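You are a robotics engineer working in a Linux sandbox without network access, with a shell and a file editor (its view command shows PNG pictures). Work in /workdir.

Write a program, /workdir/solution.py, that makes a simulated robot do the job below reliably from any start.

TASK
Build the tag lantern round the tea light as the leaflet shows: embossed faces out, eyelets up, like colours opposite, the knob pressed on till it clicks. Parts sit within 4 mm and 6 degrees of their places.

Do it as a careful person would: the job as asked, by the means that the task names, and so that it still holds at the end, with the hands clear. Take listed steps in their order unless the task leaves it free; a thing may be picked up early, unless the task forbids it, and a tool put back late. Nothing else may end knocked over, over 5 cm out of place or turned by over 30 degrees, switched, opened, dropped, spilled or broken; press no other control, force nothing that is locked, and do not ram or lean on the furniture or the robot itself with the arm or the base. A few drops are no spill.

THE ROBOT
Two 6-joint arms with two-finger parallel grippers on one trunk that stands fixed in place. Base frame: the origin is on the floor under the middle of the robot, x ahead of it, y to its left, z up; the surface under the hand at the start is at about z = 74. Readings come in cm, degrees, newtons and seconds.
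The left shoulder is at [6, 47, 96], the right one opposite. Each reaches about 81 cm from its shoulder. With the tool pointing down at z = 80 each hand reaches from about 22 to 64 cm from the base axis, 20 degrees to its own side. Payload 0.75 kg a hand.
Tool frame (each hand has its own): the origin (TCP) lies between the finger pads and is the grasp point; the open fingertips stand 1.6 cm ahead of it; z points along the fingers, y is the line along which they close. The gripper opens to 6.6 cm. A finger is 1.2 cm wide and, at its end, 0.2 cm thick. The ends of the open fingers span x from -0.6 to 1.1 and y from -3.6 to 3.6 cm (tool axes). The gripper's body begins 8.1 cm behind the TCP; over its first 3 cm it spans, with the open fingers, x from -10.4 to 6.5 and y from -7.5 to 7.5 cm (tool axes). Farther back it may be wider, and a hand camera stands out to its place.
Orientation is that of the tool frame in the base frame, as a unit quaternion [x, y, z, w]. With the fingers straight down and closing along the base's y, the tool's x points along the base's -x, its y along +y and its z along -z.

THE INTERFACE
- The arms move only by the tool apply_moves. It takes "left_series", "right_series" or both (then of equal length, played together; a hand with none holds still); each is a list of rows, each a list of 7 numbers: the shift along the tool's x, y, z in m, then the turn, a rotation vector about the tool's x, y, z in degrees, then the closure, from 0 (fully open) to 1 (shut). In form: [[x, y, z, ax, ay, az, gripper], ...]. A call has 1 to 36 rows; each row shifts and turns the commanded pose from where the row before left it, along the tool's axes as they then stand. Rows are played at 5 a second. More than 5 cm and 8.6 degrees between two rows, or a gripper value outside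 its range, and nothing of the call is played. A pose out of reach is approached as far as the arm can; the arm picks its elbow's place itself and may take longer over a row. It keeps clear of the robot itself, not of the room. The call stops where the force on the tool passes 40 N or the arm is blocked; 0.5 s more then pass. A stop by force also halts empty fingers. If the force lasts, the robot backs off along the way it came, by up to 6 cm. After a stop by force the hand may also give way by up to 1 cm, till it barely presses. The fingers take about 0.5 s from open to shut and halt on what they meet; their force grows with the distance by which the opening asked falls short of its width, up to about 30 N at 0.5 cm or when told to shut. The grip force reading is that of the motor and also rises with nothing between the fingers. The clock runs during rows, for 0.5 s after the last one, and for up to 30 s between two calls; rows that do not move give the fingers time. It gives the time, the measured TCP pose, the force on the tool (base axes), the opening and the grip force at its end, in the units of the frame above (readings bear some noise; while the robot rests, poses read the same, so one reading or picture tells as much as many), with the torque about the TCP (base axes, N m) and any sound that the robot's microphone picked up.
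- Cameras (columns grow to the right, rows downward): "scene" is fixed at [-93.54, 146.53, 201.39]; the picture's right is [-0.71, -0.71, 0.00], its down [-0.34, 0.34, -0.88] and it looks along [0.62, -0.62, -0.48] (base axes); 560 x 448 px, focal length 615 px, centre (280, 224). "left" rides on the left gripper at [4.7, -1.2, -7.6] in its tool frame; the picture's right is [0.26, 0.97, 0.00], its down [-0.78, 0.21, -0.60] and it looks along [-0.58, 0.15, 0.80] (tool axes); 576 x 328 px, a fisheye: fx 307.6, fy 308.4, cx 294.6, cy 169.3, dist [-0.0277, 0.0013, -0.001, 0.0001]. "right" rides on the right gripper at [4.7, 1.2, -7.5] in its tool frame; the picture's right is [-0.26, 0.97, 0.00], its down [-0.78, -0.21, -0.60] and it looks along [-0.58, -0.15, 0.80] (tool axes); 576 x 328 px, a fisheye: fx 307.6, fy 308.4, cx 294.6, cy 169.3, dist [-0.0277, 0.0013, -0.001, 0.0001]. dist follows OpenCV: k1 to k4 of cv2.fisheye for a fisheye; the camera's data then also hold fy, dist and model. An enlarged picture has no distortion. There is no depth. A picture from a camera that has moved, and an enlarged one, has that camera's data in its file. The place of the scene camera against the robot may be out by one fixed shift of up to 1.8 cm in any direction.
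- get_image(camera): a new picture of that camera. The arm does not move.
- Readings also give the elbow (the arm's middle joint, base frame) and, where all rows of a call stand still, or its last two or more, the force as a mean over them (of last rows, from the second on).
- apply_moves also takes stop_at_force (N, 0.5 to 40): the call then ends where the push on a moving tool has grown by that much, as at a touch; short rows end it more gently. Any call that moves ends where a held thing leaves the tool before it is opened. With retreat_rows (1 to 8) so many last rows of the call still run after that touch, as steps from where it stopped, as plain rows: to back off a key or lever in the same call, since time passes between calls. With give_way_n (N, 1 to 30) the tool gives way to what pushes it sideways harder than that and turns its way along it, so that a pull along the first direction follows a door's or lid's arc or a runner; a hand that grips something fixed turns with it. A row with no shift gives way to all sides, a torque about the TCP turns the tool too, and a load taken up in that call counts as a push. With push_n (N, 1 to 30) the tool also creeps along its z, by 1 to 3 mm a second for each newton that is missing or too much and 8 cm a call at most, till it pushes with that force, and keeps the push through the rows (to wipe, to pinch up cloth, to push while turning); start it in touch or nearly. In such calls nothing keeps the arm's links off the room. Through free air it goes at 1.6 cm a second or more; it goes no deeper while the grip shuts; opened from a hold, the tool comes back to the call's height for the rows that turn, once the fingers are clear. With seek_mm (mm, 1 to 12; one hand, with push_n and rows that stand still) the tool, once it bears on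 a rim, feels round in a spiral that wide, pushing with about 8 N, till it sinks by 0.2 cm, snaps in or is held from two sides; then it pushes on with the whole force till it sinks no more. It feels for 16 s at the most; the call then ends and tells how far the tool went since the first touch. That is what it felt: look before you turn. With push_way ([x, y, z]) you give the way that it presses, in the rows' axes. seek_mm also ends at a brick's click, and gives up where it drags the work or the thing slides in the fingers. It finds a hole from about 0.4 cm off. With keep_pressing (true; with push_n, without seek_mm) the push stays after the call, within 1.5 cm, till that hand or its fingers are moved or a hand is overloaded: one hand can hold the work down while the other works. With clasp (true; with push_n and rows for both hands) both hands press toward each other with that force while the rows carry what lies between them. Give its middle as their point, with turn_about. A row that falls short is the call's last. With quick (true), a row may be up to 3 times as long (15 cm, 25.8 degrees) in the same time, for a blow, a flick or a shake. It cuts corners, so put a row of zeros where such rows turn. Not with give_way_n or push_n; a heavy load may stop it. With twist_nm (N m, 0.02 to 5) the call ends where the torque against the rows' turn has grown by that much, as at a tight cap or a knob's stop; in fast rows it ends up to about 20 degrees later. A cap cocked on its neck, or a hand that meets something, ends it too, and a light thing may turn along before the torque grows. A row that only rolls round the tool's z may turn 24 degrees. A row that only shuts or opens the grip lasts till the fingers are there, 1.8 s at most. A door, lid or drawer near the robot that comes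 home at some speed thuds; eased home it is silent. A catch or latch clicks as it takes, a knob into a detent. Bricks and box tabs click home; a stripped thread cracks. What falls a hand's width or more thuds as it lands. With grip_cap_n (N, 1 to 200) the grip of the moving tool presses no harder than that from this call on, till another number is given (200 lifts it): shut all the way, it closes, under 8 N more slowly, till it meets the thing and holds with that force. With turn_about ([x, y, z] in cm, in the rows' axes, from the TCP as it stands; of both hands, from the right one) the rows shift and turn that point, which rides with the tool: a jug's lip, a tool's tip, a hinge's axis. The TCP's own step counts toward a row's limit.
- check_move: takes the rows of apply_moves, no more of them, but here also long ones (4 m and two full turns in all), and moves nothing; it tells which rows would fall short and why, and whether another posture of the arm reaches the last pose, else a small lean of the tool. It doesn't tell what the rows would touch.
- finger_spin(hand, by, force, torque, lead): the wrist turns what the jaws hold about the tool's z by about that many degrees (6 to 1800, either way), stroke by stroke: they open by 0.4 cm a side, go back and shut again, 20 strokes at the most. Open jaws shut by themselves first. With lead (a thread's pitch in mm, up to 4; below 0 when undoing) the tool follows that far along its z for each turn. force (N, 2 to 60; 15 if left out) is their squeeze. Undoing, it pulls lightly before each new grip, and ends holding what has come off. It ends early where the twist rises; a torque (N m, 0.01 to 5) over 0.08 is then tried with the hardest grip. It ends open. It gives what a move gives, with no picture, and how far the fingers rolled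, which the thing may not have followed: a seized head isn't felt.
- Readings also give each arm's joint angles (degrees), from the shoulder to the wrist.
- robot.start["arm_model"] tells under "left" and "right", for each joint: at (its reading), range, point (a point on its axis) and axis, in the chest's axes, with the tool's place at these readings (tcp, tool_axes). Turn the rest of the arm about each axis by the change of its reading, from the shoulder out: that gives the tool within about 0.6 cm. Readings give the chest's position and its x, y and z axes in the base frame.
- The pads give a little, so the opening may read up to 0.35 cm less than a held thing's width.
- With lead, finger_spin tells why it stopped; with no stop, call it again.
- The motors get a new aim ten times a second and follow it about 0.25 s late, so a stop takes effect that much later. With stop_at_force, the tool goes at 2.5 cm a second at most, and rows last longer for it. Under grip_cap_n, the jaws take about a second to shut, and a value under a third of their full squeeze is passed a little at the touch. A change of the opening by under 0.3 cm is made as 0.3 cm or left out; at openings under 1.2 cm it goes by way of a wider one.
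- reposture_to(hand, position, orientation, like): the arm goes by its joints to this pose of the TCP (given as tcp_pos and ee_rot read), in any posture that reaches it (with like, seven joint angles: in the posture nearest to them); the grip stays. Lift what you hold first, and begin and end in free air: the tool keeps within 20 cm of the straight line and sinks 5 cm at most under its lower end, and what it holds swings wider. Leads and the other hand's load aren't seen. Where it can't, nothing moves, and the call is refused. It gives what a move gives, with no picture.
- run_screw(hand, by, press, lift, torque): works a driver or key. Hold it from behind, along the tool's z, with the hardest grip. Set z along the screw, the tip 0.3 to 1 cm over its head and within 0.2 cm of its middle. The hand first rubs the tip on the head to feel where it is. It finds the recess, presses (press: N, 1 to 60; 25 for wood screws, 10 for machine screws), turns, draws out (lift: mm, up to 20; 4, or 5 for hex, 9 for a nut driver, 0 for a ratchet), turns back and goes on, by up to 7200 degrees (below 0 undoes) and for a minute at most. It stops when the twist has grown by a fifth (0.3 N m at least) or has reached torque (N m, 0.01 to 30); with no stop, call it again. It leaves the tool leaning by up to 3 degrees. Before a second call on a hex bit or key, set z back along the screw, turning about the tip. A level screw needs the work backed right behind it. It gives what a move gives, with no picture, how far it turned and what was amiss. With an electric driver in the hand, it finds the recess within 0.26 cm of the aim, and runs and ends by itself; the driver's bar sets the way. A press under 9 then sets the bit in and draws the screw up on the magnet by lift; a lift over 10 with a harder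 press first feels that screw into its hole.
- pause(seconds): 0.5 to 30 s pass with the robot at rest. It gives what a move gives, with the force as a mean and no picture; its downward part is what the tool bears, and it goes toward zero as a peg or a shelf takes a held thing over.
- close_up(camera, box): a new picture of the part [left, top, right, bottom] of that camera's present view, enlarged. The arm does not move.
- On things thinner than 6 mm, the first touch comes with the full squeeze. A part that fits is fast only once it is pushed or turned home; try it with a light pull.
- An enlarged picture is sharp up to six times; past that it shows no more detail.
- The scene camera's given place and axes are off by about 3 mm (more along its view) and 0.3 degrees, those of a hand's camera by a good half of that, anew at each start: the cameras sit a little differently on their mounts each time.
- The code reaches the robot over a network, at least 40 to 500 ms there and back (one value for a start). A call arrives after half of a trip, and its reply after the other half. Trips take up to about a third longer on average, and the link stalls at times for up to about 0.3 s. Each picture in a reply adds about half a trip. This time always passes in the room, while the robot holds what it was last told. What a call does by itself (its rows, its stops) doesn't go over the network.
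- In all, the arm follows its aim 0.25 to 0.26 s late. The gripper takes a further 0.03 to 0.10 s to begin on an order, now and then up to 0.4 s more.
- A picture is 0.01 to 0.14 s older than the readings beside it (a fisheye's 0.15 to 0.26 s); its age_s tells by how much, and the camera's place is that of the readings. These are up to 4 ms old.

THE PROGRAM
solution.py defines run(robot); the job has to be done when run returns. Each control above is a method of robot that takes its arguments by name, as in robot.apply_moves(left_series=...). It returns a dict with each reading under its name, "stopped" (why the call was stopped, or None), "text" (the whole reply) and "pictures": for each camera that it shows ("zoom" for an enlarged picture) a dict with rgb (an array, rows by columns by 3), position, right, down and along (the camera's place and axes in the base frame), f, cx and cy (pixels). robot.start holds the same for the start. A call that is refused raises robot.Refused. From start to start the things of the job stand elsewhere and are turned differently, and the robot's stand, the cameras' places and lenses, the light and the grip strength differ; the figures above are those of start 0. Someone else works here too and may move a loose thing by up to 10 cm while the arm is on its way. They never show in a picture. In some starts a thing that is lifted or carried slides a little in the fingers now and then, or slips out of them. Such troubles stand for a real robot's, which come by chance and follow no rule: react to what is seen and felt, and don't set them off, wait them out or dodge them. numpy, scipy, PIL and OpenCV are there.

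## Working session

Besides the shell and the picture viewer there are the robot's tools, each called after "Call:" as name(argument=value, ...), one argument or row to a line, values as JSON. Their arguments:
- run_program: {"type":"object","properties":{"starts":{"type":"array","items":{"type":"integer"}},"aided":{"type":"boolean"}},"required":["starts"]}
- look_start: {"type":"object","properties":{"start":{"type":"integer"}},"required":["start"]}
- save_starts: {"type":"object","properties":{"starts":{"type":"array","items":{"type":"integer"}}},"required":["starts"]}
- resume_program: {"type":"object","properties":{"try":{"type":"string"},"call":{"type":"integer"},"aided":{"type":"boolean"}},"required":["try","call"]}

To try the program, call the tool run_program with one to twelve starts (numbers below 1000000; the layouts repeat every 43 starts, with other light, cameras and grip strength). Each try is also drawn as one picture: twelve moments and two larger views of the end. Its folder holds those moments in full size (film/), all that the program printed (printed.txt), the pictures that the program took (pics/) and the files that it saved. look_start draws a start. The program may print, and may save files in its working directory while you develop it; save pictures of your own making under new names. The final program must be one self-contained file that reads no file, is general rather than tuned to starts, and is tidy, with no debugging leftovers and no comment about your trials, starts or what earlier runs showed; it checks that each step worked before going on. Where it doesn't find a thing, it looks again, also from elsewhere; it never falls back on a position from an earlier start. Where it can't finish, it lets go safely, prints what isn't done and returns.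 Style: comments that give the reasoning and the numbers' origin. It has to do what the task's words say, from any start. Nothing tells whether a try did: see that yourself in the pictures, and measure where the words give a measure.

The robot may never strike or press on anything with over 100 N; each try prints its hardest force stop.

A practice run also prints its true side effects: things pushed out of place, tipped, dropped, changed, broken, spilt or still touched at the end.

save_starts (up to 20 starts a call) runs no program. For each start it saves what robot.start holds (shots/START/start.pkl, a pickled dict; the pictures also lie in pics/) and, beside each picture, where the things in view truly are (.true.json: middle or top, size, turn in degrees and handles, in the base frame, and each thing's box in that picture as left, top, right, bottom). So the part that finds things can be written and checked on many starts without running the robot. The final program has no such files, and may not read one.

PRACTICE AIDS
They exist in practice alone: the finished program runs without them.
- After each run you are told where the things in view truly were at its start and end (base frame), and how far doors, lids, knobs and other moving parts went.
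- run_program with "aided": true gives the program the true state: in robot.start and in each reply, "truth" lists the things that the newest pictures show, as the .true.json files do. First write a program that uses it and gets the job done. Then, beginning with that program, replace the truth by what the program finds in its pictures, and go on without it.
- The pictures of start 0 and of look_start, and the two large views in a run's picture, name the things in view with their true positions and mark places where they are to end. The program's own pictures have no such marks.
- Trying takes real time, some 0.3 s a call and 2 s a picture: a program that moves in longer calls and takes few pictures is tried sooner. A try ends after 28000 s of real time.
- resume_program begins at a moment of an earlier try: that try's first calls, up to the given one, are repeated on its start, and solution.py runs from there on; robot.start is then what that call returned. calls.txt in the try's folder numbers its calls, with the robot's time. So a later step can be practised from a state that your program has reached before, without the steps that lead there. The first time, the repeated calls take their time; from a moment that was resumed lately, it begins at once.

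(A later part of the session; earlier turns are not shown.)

```bash
cd /workdir; cat src/p40_arm.py src/p50_cell.py
```

```text
# ======================================================================================
# The arms.
# ======================================================================================

class Kinematics:
    """The six real joints of robot.start["arm_model"] (its third one is a dummy)."""

    JOINTS = [0, 1, 3, 4, 5, 6]

    def __init__(self, model, chest):
        self.home = np.array(model["at"])[self.JOINTS]
        self.limits = np.array(model["range"])[self.JOINTS]
        self.points = apply(chest, np.array(model["point"])[self.JOINTS])
        self.axes = unit(np.array(model["axis"])[self.JOINTS]) @ chest[:3, :3].T
        self.tool = chest @ rigid(model["tcp"], model["tool_axes"])

    def chain(self, joints):
        """The tool's pose, and a point on each joint's axis with that axis."""
        R, shift = np.eye(3), np.zeros(3)
        points, axes = np.empty((6, 3)), np.empty((6, 3))
        for i, angle in enumerate(joints - self.home):
            points[i], axes[i] = R @ self.points[i] + shift, R @ self.axes[i]
            R = R @ turn(self.axes[i] * angle)
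            shift = points[i] - R @ self.points[i]
        return pose(shift, R) @ self.tool, points, axes

    def forward(self, joints):
        return self.chain(joints)[0]

    def posture(self, T):
        """Rough joint angles for a pose, elbow up and wrist bent down; None if out of reach.

        By the arm model both links are 30.3 cm long, the upper one is set off by 11.3
        degrees, and the TCP lies 20 cm beyond the wrist."""
        wrist = T[:3, 3] - 20 * T[:3, 2] - self.points[1]
        far = np.linalg.norm(wrist)
        if far > 60.5:
            return None
        bend, slope = np.arccos(far / 60.6) / RAD, np.arccos(wrist[2] / far) / RAD
        R = turn([0, -slope - bend, 0]) @ turn([0, 0, -bearing(wrist)]) @ T[:3, :3]
        mirror = np.sign(self.axes[0, 2])  # the left arm counts its rolling joints the other way
        return np.array([mirror * bearing(wrist), slope - bend - 11.3, 2 * bend + 11.3,
                         mirror * bearing(R[:, 2]), tilt_of(R), mirror * bearing([-R[2, 0], R[2, 1]])])

    def solve(self, T, joints):
        """Joint angles for a pose, by damped Newton steps from `joints`; None if out of reach."""
        for _ in range(30):
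            now, points, axes = self.chain(joints)
            miss = np.r_[T[:3, 3] - now[:3, 3], cv2.Rodrigues(T[:3, :3] @ now[:3, :3].T)[0].ravel() / RAD]
            if np.abs(miss).max() < 2e-3:
                return joints
            J = np.vstack([RAD * np.cross(axes, now[:3, 3] - points).T, axes.T])
            step = J.T @ np.linalg.solve(J @ J.T + 1e-5 * np.eye(6), miss)
            joints = joints + step * min(1.0, 25 / np.abs(step).max())
        return None


def is_easy(joints):
    """Inside the joints' ranges, clear of a straight elbow or wrist, where the arm stalls or swings
    round, and with the elbow at most 8 cm farther out than the shoulder: a wall stands beside the table."""
    outward = -30 * np.sin(joints[0] * RAD) * np.sin(joints[1] * RAD)
    return outward < 8 and ((joints > [-170, -100, 24, -125, 14, -168]) & (joints < [170, 67, 165, 125, 122, 168])).all()


# How far a hand may truly be from its readings: at first, and once the offsets are known.
RAW_DOUBT = (1.2, 1.2, 0.8, 3.5, 3.5, 3.0)
HAND_DOUBT = (0.25, 0.25, 0.25, 0.5, 0.5, 0.7)
SOFTNESS = np.array([1, 1, 1, 3, 3, 3])  # of the joints, against each other: the wrist has the smaller motors


class Link:
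    """The robot, its latest readings, and whether it has heard something click home."""

    def __init__(self, robot):
        self.robot, self.readings, self.clicked = robot, robot.start, False

    def call(self, control, **arguments):
        try:
            reply = getattr(self.robot, control)(**arguments)
        except self.robot.Refused as refusal:
            raise Trouble(f"{control} was refused: {refusal}") from refusal
        if "time_s" in reply:
            self.readings = reply
        if "out of reach" in reply["text"]:  # such a call isn't stopped, but it ends somewhere else
            reply["stopped"] = reply["stopped"] or "it would have met the other arm or a joint's limit"
        self.clicked |= any(line.startswith("heard") and ("snap" in line or "click" in line)
                            for line in reply["text"].splitlines())
        return reply


class Arm:
    """One arm, with what has been learnt about its errors.

    Three poses are kept apart: the commanded one, the one that the motors read (which
    trails the command by the joints' friction) and the true one (the readings plus fixed
    joint offsets, plus what the latest picture showed beyond them)."""

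    def __init__(self, link, side):
        start = link.robot.start
        self.link, self.side = link, side
        chest = rigid(start["chest position"], start["chest axes"])
        self.kinematics = Kinematics(start["arm_model"][side], chest)
        self.shoulder = self.kinematics.points[1]
        self.command = self.read_pose()
        self.closure = 0.0
        self.offsets = np.zeros(6)
        self.seen_error = np.eye(4)
        self.doubt = RAW_DOUBT
        # Per joint, command minus reading = sag + direction * friction; both are learnt.
        self.lag = np.c_[np.zeros(6), [0.35, 0.65, 0.2, 0.2, 0.1, 0.2]]
        self.lag_doubt = np.array([np.diag([0.2, 0.12]) ** 2] * 6)
        picture = start["pictures"][side]
        self.lens = {key: value for key, value in picture.items() if key != "rgb"}
        self.gain = white_balance(picture["rgb"], np.ones(3))
        self.mount = inverse(self.command) @ rigid(picture["position"], [picture[axis] for axis in ("right", "down", "along")])
        # What is held rides on the pads; it can slide on them and pivot about the closing line.
        self.pads = Body(np.eye(4), doubt=(0.2, 0.12, 0.2, 0.8, 2.0, 1.0))
        self.held = None
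        self.refresh()

    def refresh(self):
        """New bodies for the hand and its camera; earlier pictures keep theirs."""
        self.hand = Body(self.pose(), make_hand(round(self.reading("opening"), 1)), doubt=self.doubt, name=self.side)
        self.camera = Body(self.mount, parent=self.hand)
        self.pads.parent = self.hand

    def hold(self, part, grip):
        """The fingers have shut on a part; `grip` is the tool's pose in the part's frame."""
        self.pads.T = np.eye(4)
        part.T, part.parent, self.held = inverse(grip), self.pads, part

    def release(self):
        """What was held is held no longer; returns it."""
        part, self.held = self.held, None
        if part:
            part.attach(None)
        return part

    def carrying(self, T):
        """The tool's pose that brings the held part to pose T."""
        return T @ inverse(self.pads.T @ self.held.T)

    def reading(self, name):
        return self.link.readings[f"{self.side}_{name}"]

    def read_pose(self):
        return pose(self.reading("tcp_pos"), Rotation.from_quat(self.reading("ee_rot")).as_matrix())

    def joints(self):
        """The motors' angles; the pose reading gives them more finely than their own readings."""
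        rough = np.array(self.reading("joint angles"))[Kinematics.JOINTS]
        fine = self.kinematics.solve(self.read_pose(), rough)
        return rough if fine is None or np.abs(fine - rough).max() > 3 else fine

    def pose(self, joints=None):
        return self.seen_error @ self.kinematics.forward((self.joints() if joints is None else joints) + self.offsets)

    def posture(self, T):
        """Rough motor angles for a true pose, or None where the arm would move badly."""
        joints = self.kinematics.posture(T)
        return joints - self.offsets if joints is not None and is_easy(joints - self.offsets) else None

    def bodies(self, joints=None, opening=None):
        """The hand, the forearm and what is held, as (shape, pose), here or at other joint angles."""
        T, points, axes = self.kinematics.chain((self.joints() if joints is None else joints) + self.offsets)
        T = self.seen_error @ T
        forearm = pose(points[2], np.c_[np.cross(axes[2], axes[3]), axes[2], axes[3]])
        hand = self.hand.shape if opening is None else make_hand(opening)
        return [(hand, T), (FOREARM, forearm)] + ([(self.held.shape, T @ self.pads.T @ self.held.T)] if self.held else [])

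    def correct(self, T):
        """A picture has shown that the tool is truly at T."""
        error = T @ inverse(self.pose()) @ self.seen_error
        self.seen_error = rigid(error[:3, 3], error[:3, :3].T)  # else rounding would treble each time

    def solve(self, T, near=None):
        near = self.joints() if near is None else near
        joints = self.kinematics.solve(inverse(self.seen_error) @ T, near + self.offsets)
        return None if joints is None else joints - self.offsets

    def reach(self, T, near=None):
        joints = self.solve(T, near)
        if joints is None:
            raise Trouble(f"the {self.side} arm can't reach {np.round(T[:3, 3])}")
        return joints

    def rows_through(self, path):
        """Rows that lead the command through these joint angles, one row for each."""
        rows = []
        for joints in path:
            T = self.kinematics.forward(joints)
            step = inverse(self.command) @ T
            parts = int(max(np.linalg.norm(step[:3, 3]) / 4.9, np.linalg.norm(turn_of(step)) / 8.5)) + 1
            spin = turn_of(step) / parts
            for k in range(parts):
                rows.append([*(turn(-k * spin) @ step[:3, 3] / parts / 100), *spin, self.closure])
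            self.command = T
        return rows

    def play(self, rows):
        for first in range(0, len(rows), 36):
            series = [[float(value) for value in row] for row in rows[first:first + 36]]
            reply = self.link.call("apply_moves", **{f"{self.side}_series": series})
            if reply["stopped"]:
                self.lose_command()
                break
        self.refresh()
        if self.held and "left the tool" in (reply["stopped"] or ""):
            raise Slipped(self.release())
        return reply

    def lose_command(self):
        """After a stop the command lies somewhere near the reading."""
        self.command = self.read_pose()
        self.lag[:, 0] = 0
        self.lag_doubt[:, 0, 0] += 0.5 ** 2

    def follow(self, path, free=True):
        """Moves through joint angles, each joint's command leading by its friction. An arm that is
        held up goes back the way it came.

        `free` says that nothing is touched, so the lag at the end tells of the joints alone."""
        first = self.joints()
        before, way, aims = first, np.zeros(6), []
        for joints in path:
            # Under 0.06 degrees (0.5 mm) a joint is better left resting in its dead band.
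            step = joints - before
            way = np.where(np.abs(step) > 0.06, np.sign(step), way)
            before = np.where(np.abs(step) > 0.06, joints, before)
            aims.append(joints + self.lag[:, 0] + 0.9 * way * self.lag[:, 1])
        stopped = self.play(self.rows_through(aims + aims[-1:]))["stopped"]
        miss = difference(self.pose(), self.pose(path[-1]))
        if stopped or (free and (np.linalg.norm(miss[:3]) > 2.5 or np.linalg.norm(miss[3:]) > 6)):
            route = np.array([first, *path])
            back = route[np.linalg.norm(route - self.joints(), axis=1).argmin()::-1]
            self.play(self.rows_through(back + self.lag[:, 0]))
            self.lose_command()
            raise Trouble(f"the {self.side} arm was held up on its way ({stopped or 'something is in it'})")
        if free:
            self.learn_lag(aims[-1], way, first)

    def learn_lag(self, aim, way, first):
        """One Kalman step for each joint that has moved the way it was led."""
        now = self.joints()
        travelled = np.abs(now - first).sum()
        for i, noise in enumerate((0.06, 0.08, 0.08, 0.4, 0.2, 0.4)):
            P = self.lag_doubt[i] + np.diag([1e-3, 1e-4]) * (0.2 + travelled / 5)
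            if way[i]:
                h = np.array([1.0, way[i]])
                gain = P @ h / (h @ P @ h + noise ** 2)
                self.lag[i] += gain * (aim[i] - now[i] - h @ self.lag[i])
                self.lag[i, 1] = np.clip(self.lag[i, 1], 0, 1.2)
                P = P - np.outer(gain, h @ P)
            self.lag_doubt[i] = P

    def line(self, *poses, step=2.0, free=True):
        """Moves the true tool along straight lines, `step` cm (or thrice as many degrees) a row."""
        path, joints, here = [], self.joints(), self.pose()
        for T in poses:
            way = difference(T, here)
            count = int(max(np.linalg.norm(way[:3]) / step, np.linalg.norm(way[3:]) / (3 * step))) + 1
            for part in np.arange(1, count + 1) / count:
                joints = self.reach(between(here, T, part), joints)
                path.append(joints)
            here = T
        self.follow(path, free)

    def settle(self, T, within=0.04, tries=8, point=(0, 0, 0)):
        """Repeats a short move until that point of the tool is `within` so many cm of its aim."""
        for _ in range(tries):
            if np.abs(apply(self.pose(), point) - apply(T, point)).max() < within:
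                break
            self.line(T)

    def creep(self, *poses):
        """Goes through poses that lie in one direction, a short move for each. Every move makes up for
        most of what the joints fell short in the last, which keeps the tool within 1.5 mm of its line."""
        for T in poses:
            self.line(T, step=0.4, free=False)
            self.lag[:, 0] += 0.6 * (self.reach(T) - self.joints())

    def dipped(self, joints, point, z):
        """These joint angles with the shoulder alone turned until a point of the tool is at height z."""
        for _ in range(3):
            T, points, axes = self.kinematics.chain(joints + self.offsets)
            at = apply(self.seen_error @ T, point)
            joints = joints + np.eye(6)[1] * (z - at[2]) / (RAD * np.cross(axes[1], at - points[1])[2])
        return joints

    def bear_down(self, joints, depth):
        """Commands the tool `depth` cm below where it is held up at these joint angles. Each joint is
        wound up in proportion to its lever, so the push is straight down though the arm is springy."""
        T, points, axes = self.kinematics.chain(joints + self.offsets)
        levers = RAD * np.cross(axes, T[:3, 3] - points)[:, 2]
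        wind = -levers * SOFTNESS
        aim = joints + self.lag[:, 0] + wind * depth / -(wind @ levers)
        return self.play(self.rows_through([aim, aim]))

    def grip(self, opening):
        """Opens or shuts the fingers to that many cm, and tells what they then read."""
        self.closure = float(np.clip(1 - opening / 6.55, 0, 1))
        self.play([[0] * 6 + [self.closure]] * 2)
        return self.reading("opening")


class Trouble(Exception):
    """A step can't be done."""


class Lost(Trouble):
    """A part isn't where it was thought to be."""

    def __init__(self, part, why="isn't where it should be"):
        super().__init__(f"the {part.name} {why}")
        self.part = part


class Slipped(Lost):
    def __init__(self, part):
        super().__init__(part, "has slipped out of the fingers")


# ======================================================================================
# The cell: both arms among the things, free paths, and looking.
# ======================================================================================

def strain(joints):
    """0 for an easy posture; about 1 for a stretched elbow or a straight or twisted wrist."""
    return (ramp(joints[2], 50, 24) ** 2 + ramp(joints[4], 35, 14) ** 2 + ramp(joints[4], 105, 122) ** 2
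            + 0.5 * (joints[3] / 90) ** 2 + (joints[5] / 165) ** 4)


class Cell:
    def __init__(self, robot):
        self.link = Link(robot)
        self.left, self.right = Arm(self.link, "left"), Arm(self.link, "right")
        table, stand = ((15, 100), (-75, 75), (60, TABLE_Z)), ((-25, 20), (-65, 65), (60, 86))
        wall = (-25, 100), (-75, -62), (60, 140)
        self.furniture = [Body(np.eye(4), make_blocks(box)) for box in (table, stand, wall)]
        self.things = []
        self.last_look, self.stale = None, []  # where a hand last looked from, and where that came to nothing

    def other(self, arm):
        return self.right if arm is self.left else self.left

    def obstacles(self, arm, ignore=()):
        """All that this arm must keep clear of, as (shape, pose)."""
        standing = [body for body in self.furniture + self.things if body not in ignore and not (
            body.rides_on(self.left.hand) or body.rides_on(self.right.hand))]
        return [(body.shape, body.world) for body in standing]

    def room(self, mine, obstacles, enough=0.0):
        """The least gap between two sets of (shape, pose); it stops short once under `enough`."""
        least = 6.0
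        for shape, T in mine:
            for other, U in obstacles:
                least = min(least, gap_between(shape, T, other, U))
                if least < enough:
                    return least
        return least

    def choose(self, arm, options, obstacles, margin=0.2):
        """The best of several plans, each (cost, [(tool pose, opening), ...], *whatever is to be returned).

        Strained postures and narrow gaps add to the cost."""
        postures, gaps, ranked = {}, {}, []
        for cost, stations, *rest in options:
            keys = [((np.round(T, 3) + 0.0).tobytes(), opening) for T, opening in stations]
            for key, (T, _) in zip(keys, stations):
                if key not in postures:
                    postures[key] = arm.posture(T)
                if postures[key] is None:
                    break
            else:
                ranked.append((cost + max(strain(postures[key]) for key in keys), keys, stations, rest))
        best, best_cost = None, np.inf
        for cost, keys, stations, rest in sorted(ranked, key=lambda plan: plan[0]):
            if cost >= best_cost:
                break
            for key, (T, opening) in zip(keys, stations):
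                if key not in gaps:
                    gaps[key] = self.room([(make_hand(opening), T), arm.bodies(postures[key])[1]], obstacles, margin)
                if gaps[key] < margin:
                    break
            else:
                cost += sum(0.6 * ramp(gaps[key], margin + 1.0, margin) ** 2 for key in keys)
                if cost < best_cost:
                    best, best_cost = rest, cost
        return best

    def travel(self, arm, T, margin=1.5):
        """Goes to a pose by the joints, over whatever stands between."""
        arm.seen_error = np.eye(4)
        first, last = arm.joints(), arm.posture(T)
        last = None if last is None else arm.solve(T, last)
        if last is None:
            raise Trouble(f"the {arm.side} arm can't reach {np.round(T[:3, 3])}")
        obstacles = self.obstacles(arm) + self.other(arm).bodies()
        ends = [(arm.pose(joints)[:3, 3], self.room(arm.bodies(joints), obstacles, -9) - 0.15) for joints in (first, last)]

        if ends[1][1] < -0.3:
            raise Trouble(f"there is no room for the {arm.side} hand at {np.round(T[:3, 3])}")

        def is_free(a, b):
            path = pace([a, b])
            for joints in path[len(path) // 2:] + path[:len(path) // 2]:
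                mine = arm.bodies(joints)
                if is_easy(a) and is_easy(b) and not is_easy(joints):
                    return False
                # Within 5 cm of either end the gap may be as narrow as it is there.
                need = min(margin, *(gap + 0.3 * max(0, np.linalg.norm(mine[0][1][:3, 3] - at) - 5) for at, gap in ends))
                if self.room(mine, obstacles, need) < need:
                    return False
            return True

        if is_free(first, last):
            return arm.follow(pace([first, last]))
        # Routes grow from both ends until two of them meet: first up, then back along the fingers, then anyhow.
        routes, random = ([[first]], [[last]]), np.random.default_rng(0)
        for attempt in range(240):
            own, others = routes[attempt % 2], routes[1 - attempt % 2]
            stage = attempt // 2
            route = own[-1] if stage < 6 else own[random.integers(len(own))]
            here = arm.pose(route[-1])
            step = -5 * here[:3, 2] if stage % 2 else 6 * UP
            if stage >= 6:
                step, here = step + random.normal(size=3) * 5, here @ pose(R=turn(random.normal(size=3) * 12))
            via = arm.solve(shifted(here, step), route[-1])
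            if via is not None and is_easy(via) and is_free(route[-1], via):
                own.append(route + [via])
                for far in others[::-1][:4]:
                    if is_free(via, far[-1]):
                        route = own[-1] + far[::-1]
                        return arm.follow(pace(route[::-1] if attempt % 2 else route))
        raise Trouble(f"the {arm.side} arm has no free way to {np.round(T[:3, 3])}")

    def picture(self, arm, points=None, pad=0.6):
        """An enlarged picture of these points and `pad` cm round them, or the camera's whole view."""
        blockers = [arm.hand, self.other(arm).hand] + self.things
        if points is None or not len(points):
            picture = self.link.call("get_image", camera=arm.side)["pictures"][arm.side]
            gain = white_balance(picture["rgb"], arm.gain)
            arm.gain = 0.7 * arm.gain + 0.3 * gain  # exposure changes with the view; enlarged pictures get the mean
            return View(picture, arm.camera, blockers, gain)
        local = apply(inverse(arm.camera.world), points)
        pixels = project(arm.lens, local)
        pad *= arm.lens["f"] / np.linalg.norm(local, axis=1).min()
        low, high = np.maximum(pixels.min(0) - pad, 0), np.minimum(pixels.max(0) + pad, HAND_PICTURE)
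        half = np.minimum(max(48, (high - low).max() / 2), HAND_PICTURE / 2)  # 96 pixels make a sixfold zoom
        middle = np.clip((low + high) / 2, half, HAND_PICTURE - half)
        box = [int(value) for value in (*(middle - half), *(middle + half))]
        return View(self.link.call("close_up", camera=arm.side, box=box)["pictures"]["zoom"], arm.camera, blockers, arm.gain)

    def viewpoint(self, arm, points, distance, slant, azimuth=None, extra=(), sight=()):
        """A free pose from which the camera sees the points, from about `distance` cm away,
        `slant` degrees off the vertical and, if given, looking toward one of the `azimuth` directions.

        `extra` lists further obstacles, and `sight` what may hide the points."""
        middle = points.mean(0)
        obstacles = self.obstacles(arm) + self.other(arm).bodies() + list(extra)
        radial = bearing(middle - arm.shoulder)
        ranked = []
        for toward, lean, roll, up, far in itertools.product(
                range(-75, 76, 15), (0, 15, 30, 45, 60), (0, -45, 45, -90, 90), (15, 3), (1, 1.2, 1.45, 1.75)):
            T = tool((0, 0, 0), radial + toward, lean, roll)
            way = T[:3, :3] @ arm.mount[:3, :3] @ [0, -np.sin(up * RAD), np.cos(up * RAD)]
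            cost = ((np.arccos(-way[2]) / RAD - slant) / 15) ** 2 + 3 * (far - 1) + abs(roll) / 300 + 0.2 * (up < 10)
            if azimuth is not None:
                cost += (np.abs(wrap(bearing(way) - np.array(azimuth))).min() / 20) ** 2
            if cost < 6:
                eye = middle - way * distance * far
                T[:3, 3] = eye - T[:3, :3] @ arm.mount[:3, 3]
                joints = arm.posture(T)
                if joints is not None:
                    cost += 3 * any(np.linalg.norm(T[:3, 3] - at) < 6 for at in self.stale)
                    ranked.append((cost + strain(joints), joints, T, eye))
        best, best_cost = None, np.inf
        for cost, joints, T, eye in sorted(ranked, key=lambda option: option[0]):
            if cost >= best_cost:
                break
            mine = arm.bodies(joints)
            cost += 8 * (1 - in_sight(eye, points, [*sight, *mine]).mean())
            if cost < best_cost and self.room(mine, obstacles, 2.5) >= 2.5:
                best, best_cost = T, cost
        if best is None:
            raise Trouble(f"the {arm.side} hand finds no place to look from")
        self.last_look = best[:3, 3]
        return best


def pace(route):
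    """Joint angles along a route, one set for a row; each leg starts and ends gently."""
    path = []
    for a, b in zip(route, route[1:]):
        # About 3 cm or 7 degrees of the tool's motion make the longest step.
        length = np.abs((b - a) / [3, 3, 4, 7, 7, 7]).max()
        count = int(1.4 * length) + 2 if length > 0 else 0
        path += [a + (b - a) * (1 - np.cos(np.pi * k / count)) / 2 for k in range(1, count + 1)]
    return path or [route[-1]]


HAND_PICTURE = np.array([576, 328])
```

```bash
cd /workdir; cat src/p00_head.py src/p10_geometry.py src/p15_colours.py src/p30_vision.py
```

```text
"""Builds the tag lantern round the tea light, in the leaflet's order: foot, tea light, four posts,
two pink tags, two teal tags, frame, roof, knob.

The fits are tight (0.6 mm for a tag) and the arms are soft, with readings that are some millimetres
and degrees off. So nothing rests on a reading alone: edge models of the parts are laid on enlarged
pictures, one hand carries a part while the other watches it, and only the last millimetres are gone
blind. The left hand sets tea light, posts and frame; the right hand sets tags, roof and knob.

Sizes of parts, boards and hands are measured from pictures, unless the robot's data give them.
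"""
import collections
import contextlib
import functools
import itertools

import cv2
import numpy as np
from scipy.optimize import least_squares
from scipy.spatial import ConvexHull
from scipy.spatial.transform import Rotation

# ======================================================================================
# Geometry. Lengths are in cm and angles in degrees; a pose is a 4 x 4 matrix.
# ======================================================================================

UP = np.array([0.0, 0.0, 1.0])
DOWN = np.diag([-1.0, 1.0, -1.0])  # the tool's axes with the fingers straight down
RAD = np.pi / 180


def turn(vector):
    """The rotation matrix of a rotation vector."""
    return cv2.Rodrigues(np.asarray(vector, float) * RAD)[0]


def turn_of(R):
    return Rotation.from_matrix(R[:3, :3]).as_rotvec() / RAD


def pose(at=(0, 0, 0), R=None):
    T = np.eye(4)
    T[:3, 3] = at
    if R is not None:
        T[:3, :3] = R
    return T


def rigid(at, axes):
    """A pose from axes that rounding has left not quite square."""
    return pose(at, Rotation.from_matrix(np.transpose(axes)).as_matrix())


def upright(at, yaw=0.0):
    return pose(at, turn([0, 0, yaw]))


def inverse(T):
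    return pose(-T[:3, :3].T @ T[:3, 3], T[:3, :3].T)


def apply(T, points):
    return np.asarray(points, float) @ T[:3, :3].T + T[:3, 3]


def shifted(T, by):
    """T moved along the base's axes."""
    return pose(T[:3, 3] + by, T[:3, :3])


def twist(six):
    return pose(six[:3], turn(six[3:]))


def difference(A, B):
    """Shift and turn that lead from pose B to pose A, in the base's axes."""
    return np.r_[A[:3, 3] - B[:3, 3], turn_of(A[:3, :3] @ B[:3, :3].T)]


def between(A, B, part):
    """The pose that lies that part of the way from A to B."""
    way = part * difference(B, A)
    return pose(A[:3, 3] + way[:3], turn(way[3:]) @ A[:3, :3])


def unit(v):
    return v / np.maximum(np.linalg.norm(v, axis=-1, keepdims=True), 1e-12)


def yaw_of(T):
    return np.arctan2(T[1, 0], T[0, 0]) / RAD


def tilt_of(T):
    return np.arccos(np.clip(T[2, 2], -1, 1)) / RAD


def bearing(v):
    return np.arctan2(v[1], v[0]) / RAD


def heading(angle):
    return np.array([np.cos(angle * RAD), np.sin(angle * RAD), 0.0])


def wrap(angle, period=360.0):
    return (angle + period / 2) % period - period / 2


def tool(at, toward=0.0, lean=0.0, roll=0.0):
    """A tool pose: the fingers point down, leaning `toward` a compass direction."""
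    return pose(at, turn([0, 0, toward]) @ turn([0, -lean, 0]) @ DOWN @ turn([0, 0, roll]))


def box_corners(x, y, z):
    return np.array(list(itertools.product(x, y, z)), float)


def square_stack(*levels):
    """Corners of squares about the z axis, given as (half width, z)."""
    return np.vstack([box_corners((-h, h), (-h, h), (z,)) for h, z in levels])


def round_stack(*levels, sides=32):
    """Points on circles about the z axis, given as (radius, z)."""
    a = np.arange(sides) * 2 * np.pi / sides
    return np.vstack([np.c_[r * np.cos(a), r * np.sin(a), np.full(sides, z)] for r, z in levels])


def hull_planes(points):
    """The planes (normal, offset) of a convex hull; inside is where all are negative."""
    planes = ConvexHull(points).equations
    return planes[np.unique(np.round(planes, 4) + 0.0, axis=0, return_index=True)[1]]


# ======================================================================================
# Colours. Each test takes pixels (R, G, B) and tells from 0 to 1 how well they fit.
# ======================================================================================

def ramp(value, none, full):
    return np.clip((value - none) / (full - none), 0, 1)


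def white_balance(rgb, gain):
    """The gains that bring the lit table top to the colour for which these tests are made;
    in a picture with little of it, the gains so far."""
    pixels = rgb.reshape(-1, 3)[::7] + 1.0
    wood = pixels[(np.abs(pixels[:, 1:] / pixels[:, :1] - [0.78, 0.5]) < [0.13, 0.17]).all(1) & (pixels[:, 0] > 60)]
    if len(wood) < 0.15 * len(pixels):
        return gain
    low, high = np.percentile(wood[:, 0], [50, 90])
    return np.array([187, 146, 96]) / np.median(wood[(wood[:, 0] >= low) & (wood[:, 0] <= high)], axis=0)


def is_black(rgb):
    return ramp(rgb.max(-1), 95, 60)


def is_walnut(rgb):
    return ramp(rgb[..., 0], 170, 140) * ramp(rgb[..., 0] - rgb[..., 2], -4, 4)


def is_pink(rgb):
    red = rgb[..., 0] + 8
    return ramp(rgb[..., 1] / red, 0.66, 0.54) * ramp((rgb[..., 2] - rgb[..., 1]) / red, -0.10, -0.02)


def is_teal(rgb):
    return ramp((rgb[..., 1] - rgb[..., 0]) / (rgb[..., 1] + 12), 0.04, 0.2)


def is_copper(rgb):
    red = rgb[..., 0] + 4
    return np.maximum(ramp(rgb[..., 1] / red, 0.64, 0.54) * ramp((rgb[..., 1] - rgb[..., 2]) / red, 0.02, 0.08),
                      0.7 * ramp(red, 215, 245))


def is_white(rgb):
    """In the shade, white takes on the table's brown."""
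    return (0.35 + 0.65 * ramp(rgb[..., 2] / (rgb[..., 0] + 4), 0.55, 0.68)) * ramp(rgb[..., 1], 50, 80)


def is_card(rgb):
    red = rgb[..., 0] + 4
    return (ramp(rgb[..., 1] / red, 0.55, 0.65) * ramp(rgb[..., 1] / red, 0.98, 0.9)
            * ramp(rgb[..., 2] / red, 0.82, 0.72) * ramp(red, 45, 75))


# The tests above only tell an edge's inside from its outside. These must pick a part out of the whole table.

def is_dark_wood(rgb):
    red = rgb[..., 0] + 2
    return ramp(red, 160, 135) * ramp(red, 30, 45) * ramp(np.abs(rgb[..., 1] / red - 0.77), 0.19, 0.12)


def is_red_copper(rgb):
    red = rgb[..., 0] + 2
    return ramp(rgb[..., 1] / red, 0.64, 0.56) * ramp((rgb[..., 1] - rgb[..., 2]) / red, 0.06, 0.12)


def is_pale(rgb):
    """Whatever the light's tint, white has much more blue in it than the table (96) or the boards."""
    return ramp(rgb[..., 2], 100, 220)


def is_jet(rgb):
    return ramp(rgb.max(-1), 80, 52)


# ======================================================================================
# Vision: poses are found by laying the shapes' edges on the edges in the pictures.
# ======================================================================================

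class Body:
    """A frame with an uncertain pose against its parent (the base if there is none).

    `doubt` is the spread of that pose along and about its own axes."""

    def __init__(self, T, shape=None, parent=None, doubt=(0,) * 6, name=""):
        self.T, self.shape, self.parent, self.name = T, shape, parent, name
        self.doubt = np.array(doubt, float)

    @property
    def world(self):
        return self.T if self.parent is None else self.parent.world @ self.T

    @property
    def at(self):
        return self.world[:3, 3]

    @property
    def middle(self):
        return apply(self.world, (self.shape.low + self.shape.high) / 2)

    def attach(self, parent):
        """Changes the parent and leaves the body where it is."""
        self.T, self.parent = self.world if parent is None else inverse(parent.world) @ self.world, parent

    def rides_on(self, other):
        return self is other or (self.parent is not None and self.parent.rides_on(other))


def put(bodies, poses):
    for body, T in zip(bodies, poses):
        body.T = T


def best_of(body, starts, attempt):
    """Makes an attempt at fitting a body from each start; keeps the pose that it rates best, and tells that rating."""
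    tries = []
    for start in starts:
        body.T = start
        tries.append((attempt(), body.T))
    rating, body.T = max(tries, key=lambda tried: tried[0])
    return rating


class View:
    """A picture, the camera that took it, and the bodies that may stand in its way."""

    def __init__(self, picture, camera, blockers=(), gain=1.0):
        self.lens = {key: value for key, value in picture.items() if key != "rgb"}
        self.rgb = picture["rgb"].astype(np.float32) * np.float32(gain)
        self.soft = cv2.GaussianBlur(self.rgb, (0, 0), 0.9)
        self.camera, self.blockers = camera, list(blockers)
        self.size = np.array(self.rgb.shape[1::-1])

    def project(self, points):
        return project(self.lens, apply(inverse(self.camera.world), points))

    def sees(self, points, bodies=(), border=3):
        eye = self.camera.world
        pixels = self.project(points)
        seen = ((pixels > border) & (pixels < self.size - border)).all(1) & ((points - eye[:3, 3]) @ eye[:3, 2] > 1)
        blockers = [(body.shape, body.world) for body in dict.fromkeys([*bodies, *self.blockers])]
        seen[seen] = in_sight(eye[:3, 3], points[seen], blockers)
        return seen

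    def colours(self, pixels):
        grid = (np.asarray(pixels) - 0.5).astype(np.float32)
        flat = grid.reshape(len(grid), -1, 2)
        taken = cv2.remap(self.soft, flat[..., 0], flat[..., 1], cv2.INTER_LINEAR, borderMode=cv2.BORDER_REPLICATE)
        return taken.reshape(grid.shape[:-1] + (3,))


def in_sight(eye, points, blockers):
    """Which of the points the eye sees past the blockers, given as (shape, pose)."""
    seen = np.ones(len(points), bool)
    for shape, T in blockers:
        back = inverse(T)
        seen[seen] = ~shape.hides(apply(back, eye), apply(back, points[seen]))
    return seen


def project(lens, points):
    """Pixels of points that are given in the camera's axes."""
    if "dist" in lens:
        radius = np.maximum(np.linalg.norm(points[..., :2], axis=-1), 1e-9)
        angle = np.arctan2(radius, points[..., 2])
        bend = sum(k * np.minimum(angle, 1.6) ** (2 * i + 2) for i, k in enumerate(lens["dist"]))
        scale = angle * (1 + bend) / radius
    else:
        scale = 1 / np.maximum(points[..., 2], 1e-3)
    return points[..., :2] * scale[..., None] * [lens["f"], lens.get("fy", lens["f"])] + [lens["cx"], lens["cy"]]


class Edges:
    """The edge samples of one body that one view shows, and how they move with the free poses."""

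    def __init__(self, view, body, others, free, most=260):
        T, eye = body.world, view.camera.at
        rows = body.shape.samples
        sight = unit(apply(inverse(T), eye) - rows[:, :3])
        facing = np.c_[(sight * rows[:, 6:9]).sum(1), (sight * rows[:, 9:12]).sum(1)]
        smooth, inner, _, sided = rows[:, 12:].T > 0
        outline = facing.min(1) < 0
        keep = np.where(sided, facing[:, 0], facing.max(1)) > 0
        keep &= (outline | ~smooth) & (np.abs((sight * rows[:, 3:6]).sum(1)) < 0.995)
        keep[keep] = view.sees(apply(T, rows[keep, :3]), others)
        index = np.flatnonzero(keep)
        if len(index) > most:
            index = index[np.linspace(0, len(index) - 1, most).astype(int)]
        rows = rows[index]
        self.view, self.body, self.count = view, body, len(index)
        self.outer = ((outline | sided) & ~inner)[index]
        self.colour = rows[:, 14].astype(int)
        self.mirrors = (sided & (facing[:, 0] < 0.35))[index]  # a glossy face, seen at a grazing angle
        self.points = points = apply(T, rows[:, :3])
        self.pixels = view.project(points)
        slope = np.stack([view.project(points + 0.01 * axis) - self.pixels for axis in np.eye(3)], -1) / 0.01
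        self.tangent = unit(np.einsum("nij,nj->ni", slope, rows[:, 3:6] @ T[:3, :3].T))
        normal = self.tangent[:, ::-1] * [1, -1]
        pull = np.einsum("ni,nij->nj", normal, slope)
        away = (rows[:, 6:9] * ~sided[index, None] + rows[:, 9:12]) @ T[:3, :3].T
        outward = np.where((pull * away).sum(1) < 0, -1, 1)[:, None]
        self.normal, pull = normal * outward, pull * outward
        self.swell = np.linalg.norm(pull, axis=1) * self.outer  # pixels for each cm that the outline grows
        columns = []
        for node in free:
            W = node.world
            sign = int(body.rides_on(node)) - int(view.camera.rides_on(node))
            columns += [sign * pull @ W[:3, :3], sign * RAD * np.cross(points - W[:3, 3], pull) @ W[:3, :3]]
        self.jacobian = np.hstack(columns) if columns else np.zeros((self.count, 0))

    def scan(self, reach):
        """Edge strength (0 to 1) and colour gradient at each pixel step across the samples."""
        steps = np.arange(-reach - 3, reach + 4)
        across = self.pixels[:, None] + steps[None, :, None] * self.normal[:, None]
        # Averaging along the edge calms the camera's grain and the parts' textures.
        rgb = sum(self.view.colours(across + k * self.tangent[:, None]) for k in (-4, -2, 0, 2, 4)) / 5
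        gradient = np.linalg.norm(rgb[:, 4:-2] - rgb[:, 2:-4], axis=-1)
        # A step counts in proportion to the brightness there, so dark parts get their due.
        contrast = gradient / (rgb[:, 3:-3].mean(-1) + 25)
        strength = contrast ** 2 / (contrast ** 2 + 0.11 ** 2)
        own = np.choose(self.colour[:, None], [test(rgb) for test in self.body.shape.colours])
        own = np.maximum(own, 0.8 * self.mirrors[:, None])
        inside, outside = own[:, :-6], own[:, 6:]
        fits = np.where(self.outer[:, None], inside * (1 - 0.35 * outside), 0.3 + 0.7 * np.maximum(inside, outside))
        return strength * fits, gradient


class Fit:
    """Moves the free bodies, within their doubt, until the targets' edges lie on the pictures'."""

    def __init__(self, views, targets, free):
        self.views, self.targets, self.free = views, targets, free
        self.start = [node.T for node in free]
        self.spread = np.maximum(np.concatenate([node.doubt for node in free]), 1e-4)
        self.random = np.random.default_rng(0)

    def edges(self):
        found = [Edges(view, body, self.targets, self.free) for view in self.views for body in self.targets]
        return [edges for edges in found if edges.count]

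    def offset(self):
        """How far the free bodies have gone from their starts, in units of their doubt."""
        gone = [inverse(start) @ node.T for start, node in zip(self.start, self.free)]
        return np.concatenate([np.r_[T[:3, 3], turn_of(T)] for T in gone]) / self.spread

    def move(self, step):
        for node, six in zip(self.free, (step * self.spread).reshape(-1, 6)):
            node.T = node.T @ twist(six)

    def search(self, scale=1.0):
        """A random search that narrows round by round; edges are blurred to match its width."""
        groups = self.edges()
        if not groups:
            return self
        J = np.vstack([edges.jacobian for edges in groups]) * self.spread
        reach = int(np.clip(2.8 * scale * np.percentile(np.linalg.norm(J, axis=1), 85), 6, 110))
        strength = np.vstack([edges.scan(reach)[0] for edges in groups]).astype(np.float32)
        rows, gone = np.arange(len(J))[None] * strength.shape[1], self.offset()
        # The few samples that alone tell of some direction count more than the many that say the same.
        weight = np.sqrt((J @ np.linalg.inv(J.T @ J + 4 * np.eye(len(gone))) * J).sum(1) + 1e-9)
        weight = (weight / weight.sum()).astype(np.float32)
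        tries = self.random.normal(size=(1500, len(gone))) * scale * 1.2
        tries[0] = 0
        blur = reach / 9
        while True:
            table = cv2.dilate(strength, np.ones((1, 2 * int(blur / 2) + 1), np.uint8))
            table = cv2.GaussianBlur(table, (2 * int(2 * blur) + 1, 1), blur * 0.7)
            table -= 0.6 * cv2.blur(table, (2 * int(4 * blur) + 1, 1))  # busy texture is no edge
            table[:, [0, -1]] = 0
            moved = tries.astype(np.float32) @ J.T.astype(np.float32)
            taken = table.ravel()[rows + np.clip(moved + (reach + 0.5), 0, 2 * reach).astype(np.int32)]
            worth = taken @ weight - 0.0015 * ((tries + gone) ** 2).sum(1)
            best = tries[np.argsort(-worth)[:40]]
            if blur < 1.3:
                break
            # New tries scatter round the best ones by about the blur, in every direction that shows.
            scatter = np.linalg.inv(J.T @ J / len(J) / (0.6 * blur) ** 2 + np.eye(len(gone)) / (0.5 * scale) ** 2)
            noise = self.random.normal(size=(760, len(gone))) @ np.linalg.cholesky(scatter).T
            tries = np.vstack([best, best[(self.random.random(760) ** 2 * 40).astype(int)] + noise])
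            blur *= 0.68
        self.move(best[0])
        return self

    def polish(self, reaches=(6, 4, 3)):
        """Robust least squares on the nearest strong edge of each sample."""
        for reach in reaches:
            groups = self.edges()
            if not groups:
                break
            J = np.vstack([edges.jacobian for edges in groups]) * self.spread
            # Blur makes a part look some 0.2 mm larger or smaller; on a small one that would pass for distance.
            J = np.c_[J, np.vstack([0.02 * np.outer(edges.swell, [edges.body is body for body in self.targets])
                                    for edges in groups])]
            miss, weight = (np.concatenate(part) for part in zip(*(nearest_edge(edges, reach) for edges in groups)))
            step, gone = np.zeros(J.shape[1]), np.r_[self.offset(), np.zeros(len(self.targets))]
            for _ in range(5):
                # Neighbouring samples err alike, so each counts as if it were good to 2 pixels only.
                w = weight / (1 + ((miss - J @ step) / (0.25 * reach)) ** 2) / 2.0 ** 2
                information = J.T @ (J * w[:, None]) + np.eye(len(step))
                step = np.linalg.solve(information, J.T @ (w * miss) - gone)
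            self.move(step[:len(self.spread)])
        return self

    def run(self):
        return self.search(1.0).search(0.3).polish()

    def support(self, body=None):
        """The share of the samples in sight that lie on an edge, and how many are in sight."""
        groups = [edges for edges in self.edges() if body in (None, edges.body)]
        if not groups:
            return 0.0, 0
        miss, weight = (np.concatenate(part) for part in zip(*(nearest_edge(edges, 3) for edges in groups)))
        return float(np.mean(ramp(weight, 0.1, 0.4) * (np.abs(miss) < 1.6))), len(miss)

    def merit(self, few, enough):
        """That share, marked down when less than `enough` samples are in sight: `few` may fit by chance."""
        share, count = self.support()
        return share * ramp(count, few, enough)


def nearest_edge(edges, reach):
    """For each sample: how many pixels outward the best edge lies, and how strong it is."""
    strength, gradient = edges.scan(reach + 1)
    before, here, after = gradient[:, :-2], gradient[:, 1:-1], gradient[:, 2:]
    steps = np.arange(-reach, reach + 1)
    worth = strength[:, 1:-1] * ((here >= before) & (here > after)) * np.exp(-0.5 * (steps / reach) ** 2)
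    row, best = np.arange(len(worth)), worth.argmax(1)
    a, b, c = before[row, best], here[row, best], after[row, best]
    return steps[best] + np.clip(0.5 * (a - c) / np.minimum(a - 2 * b + c, -1e-6), -0.5, 0.5), worth[row, best]
```

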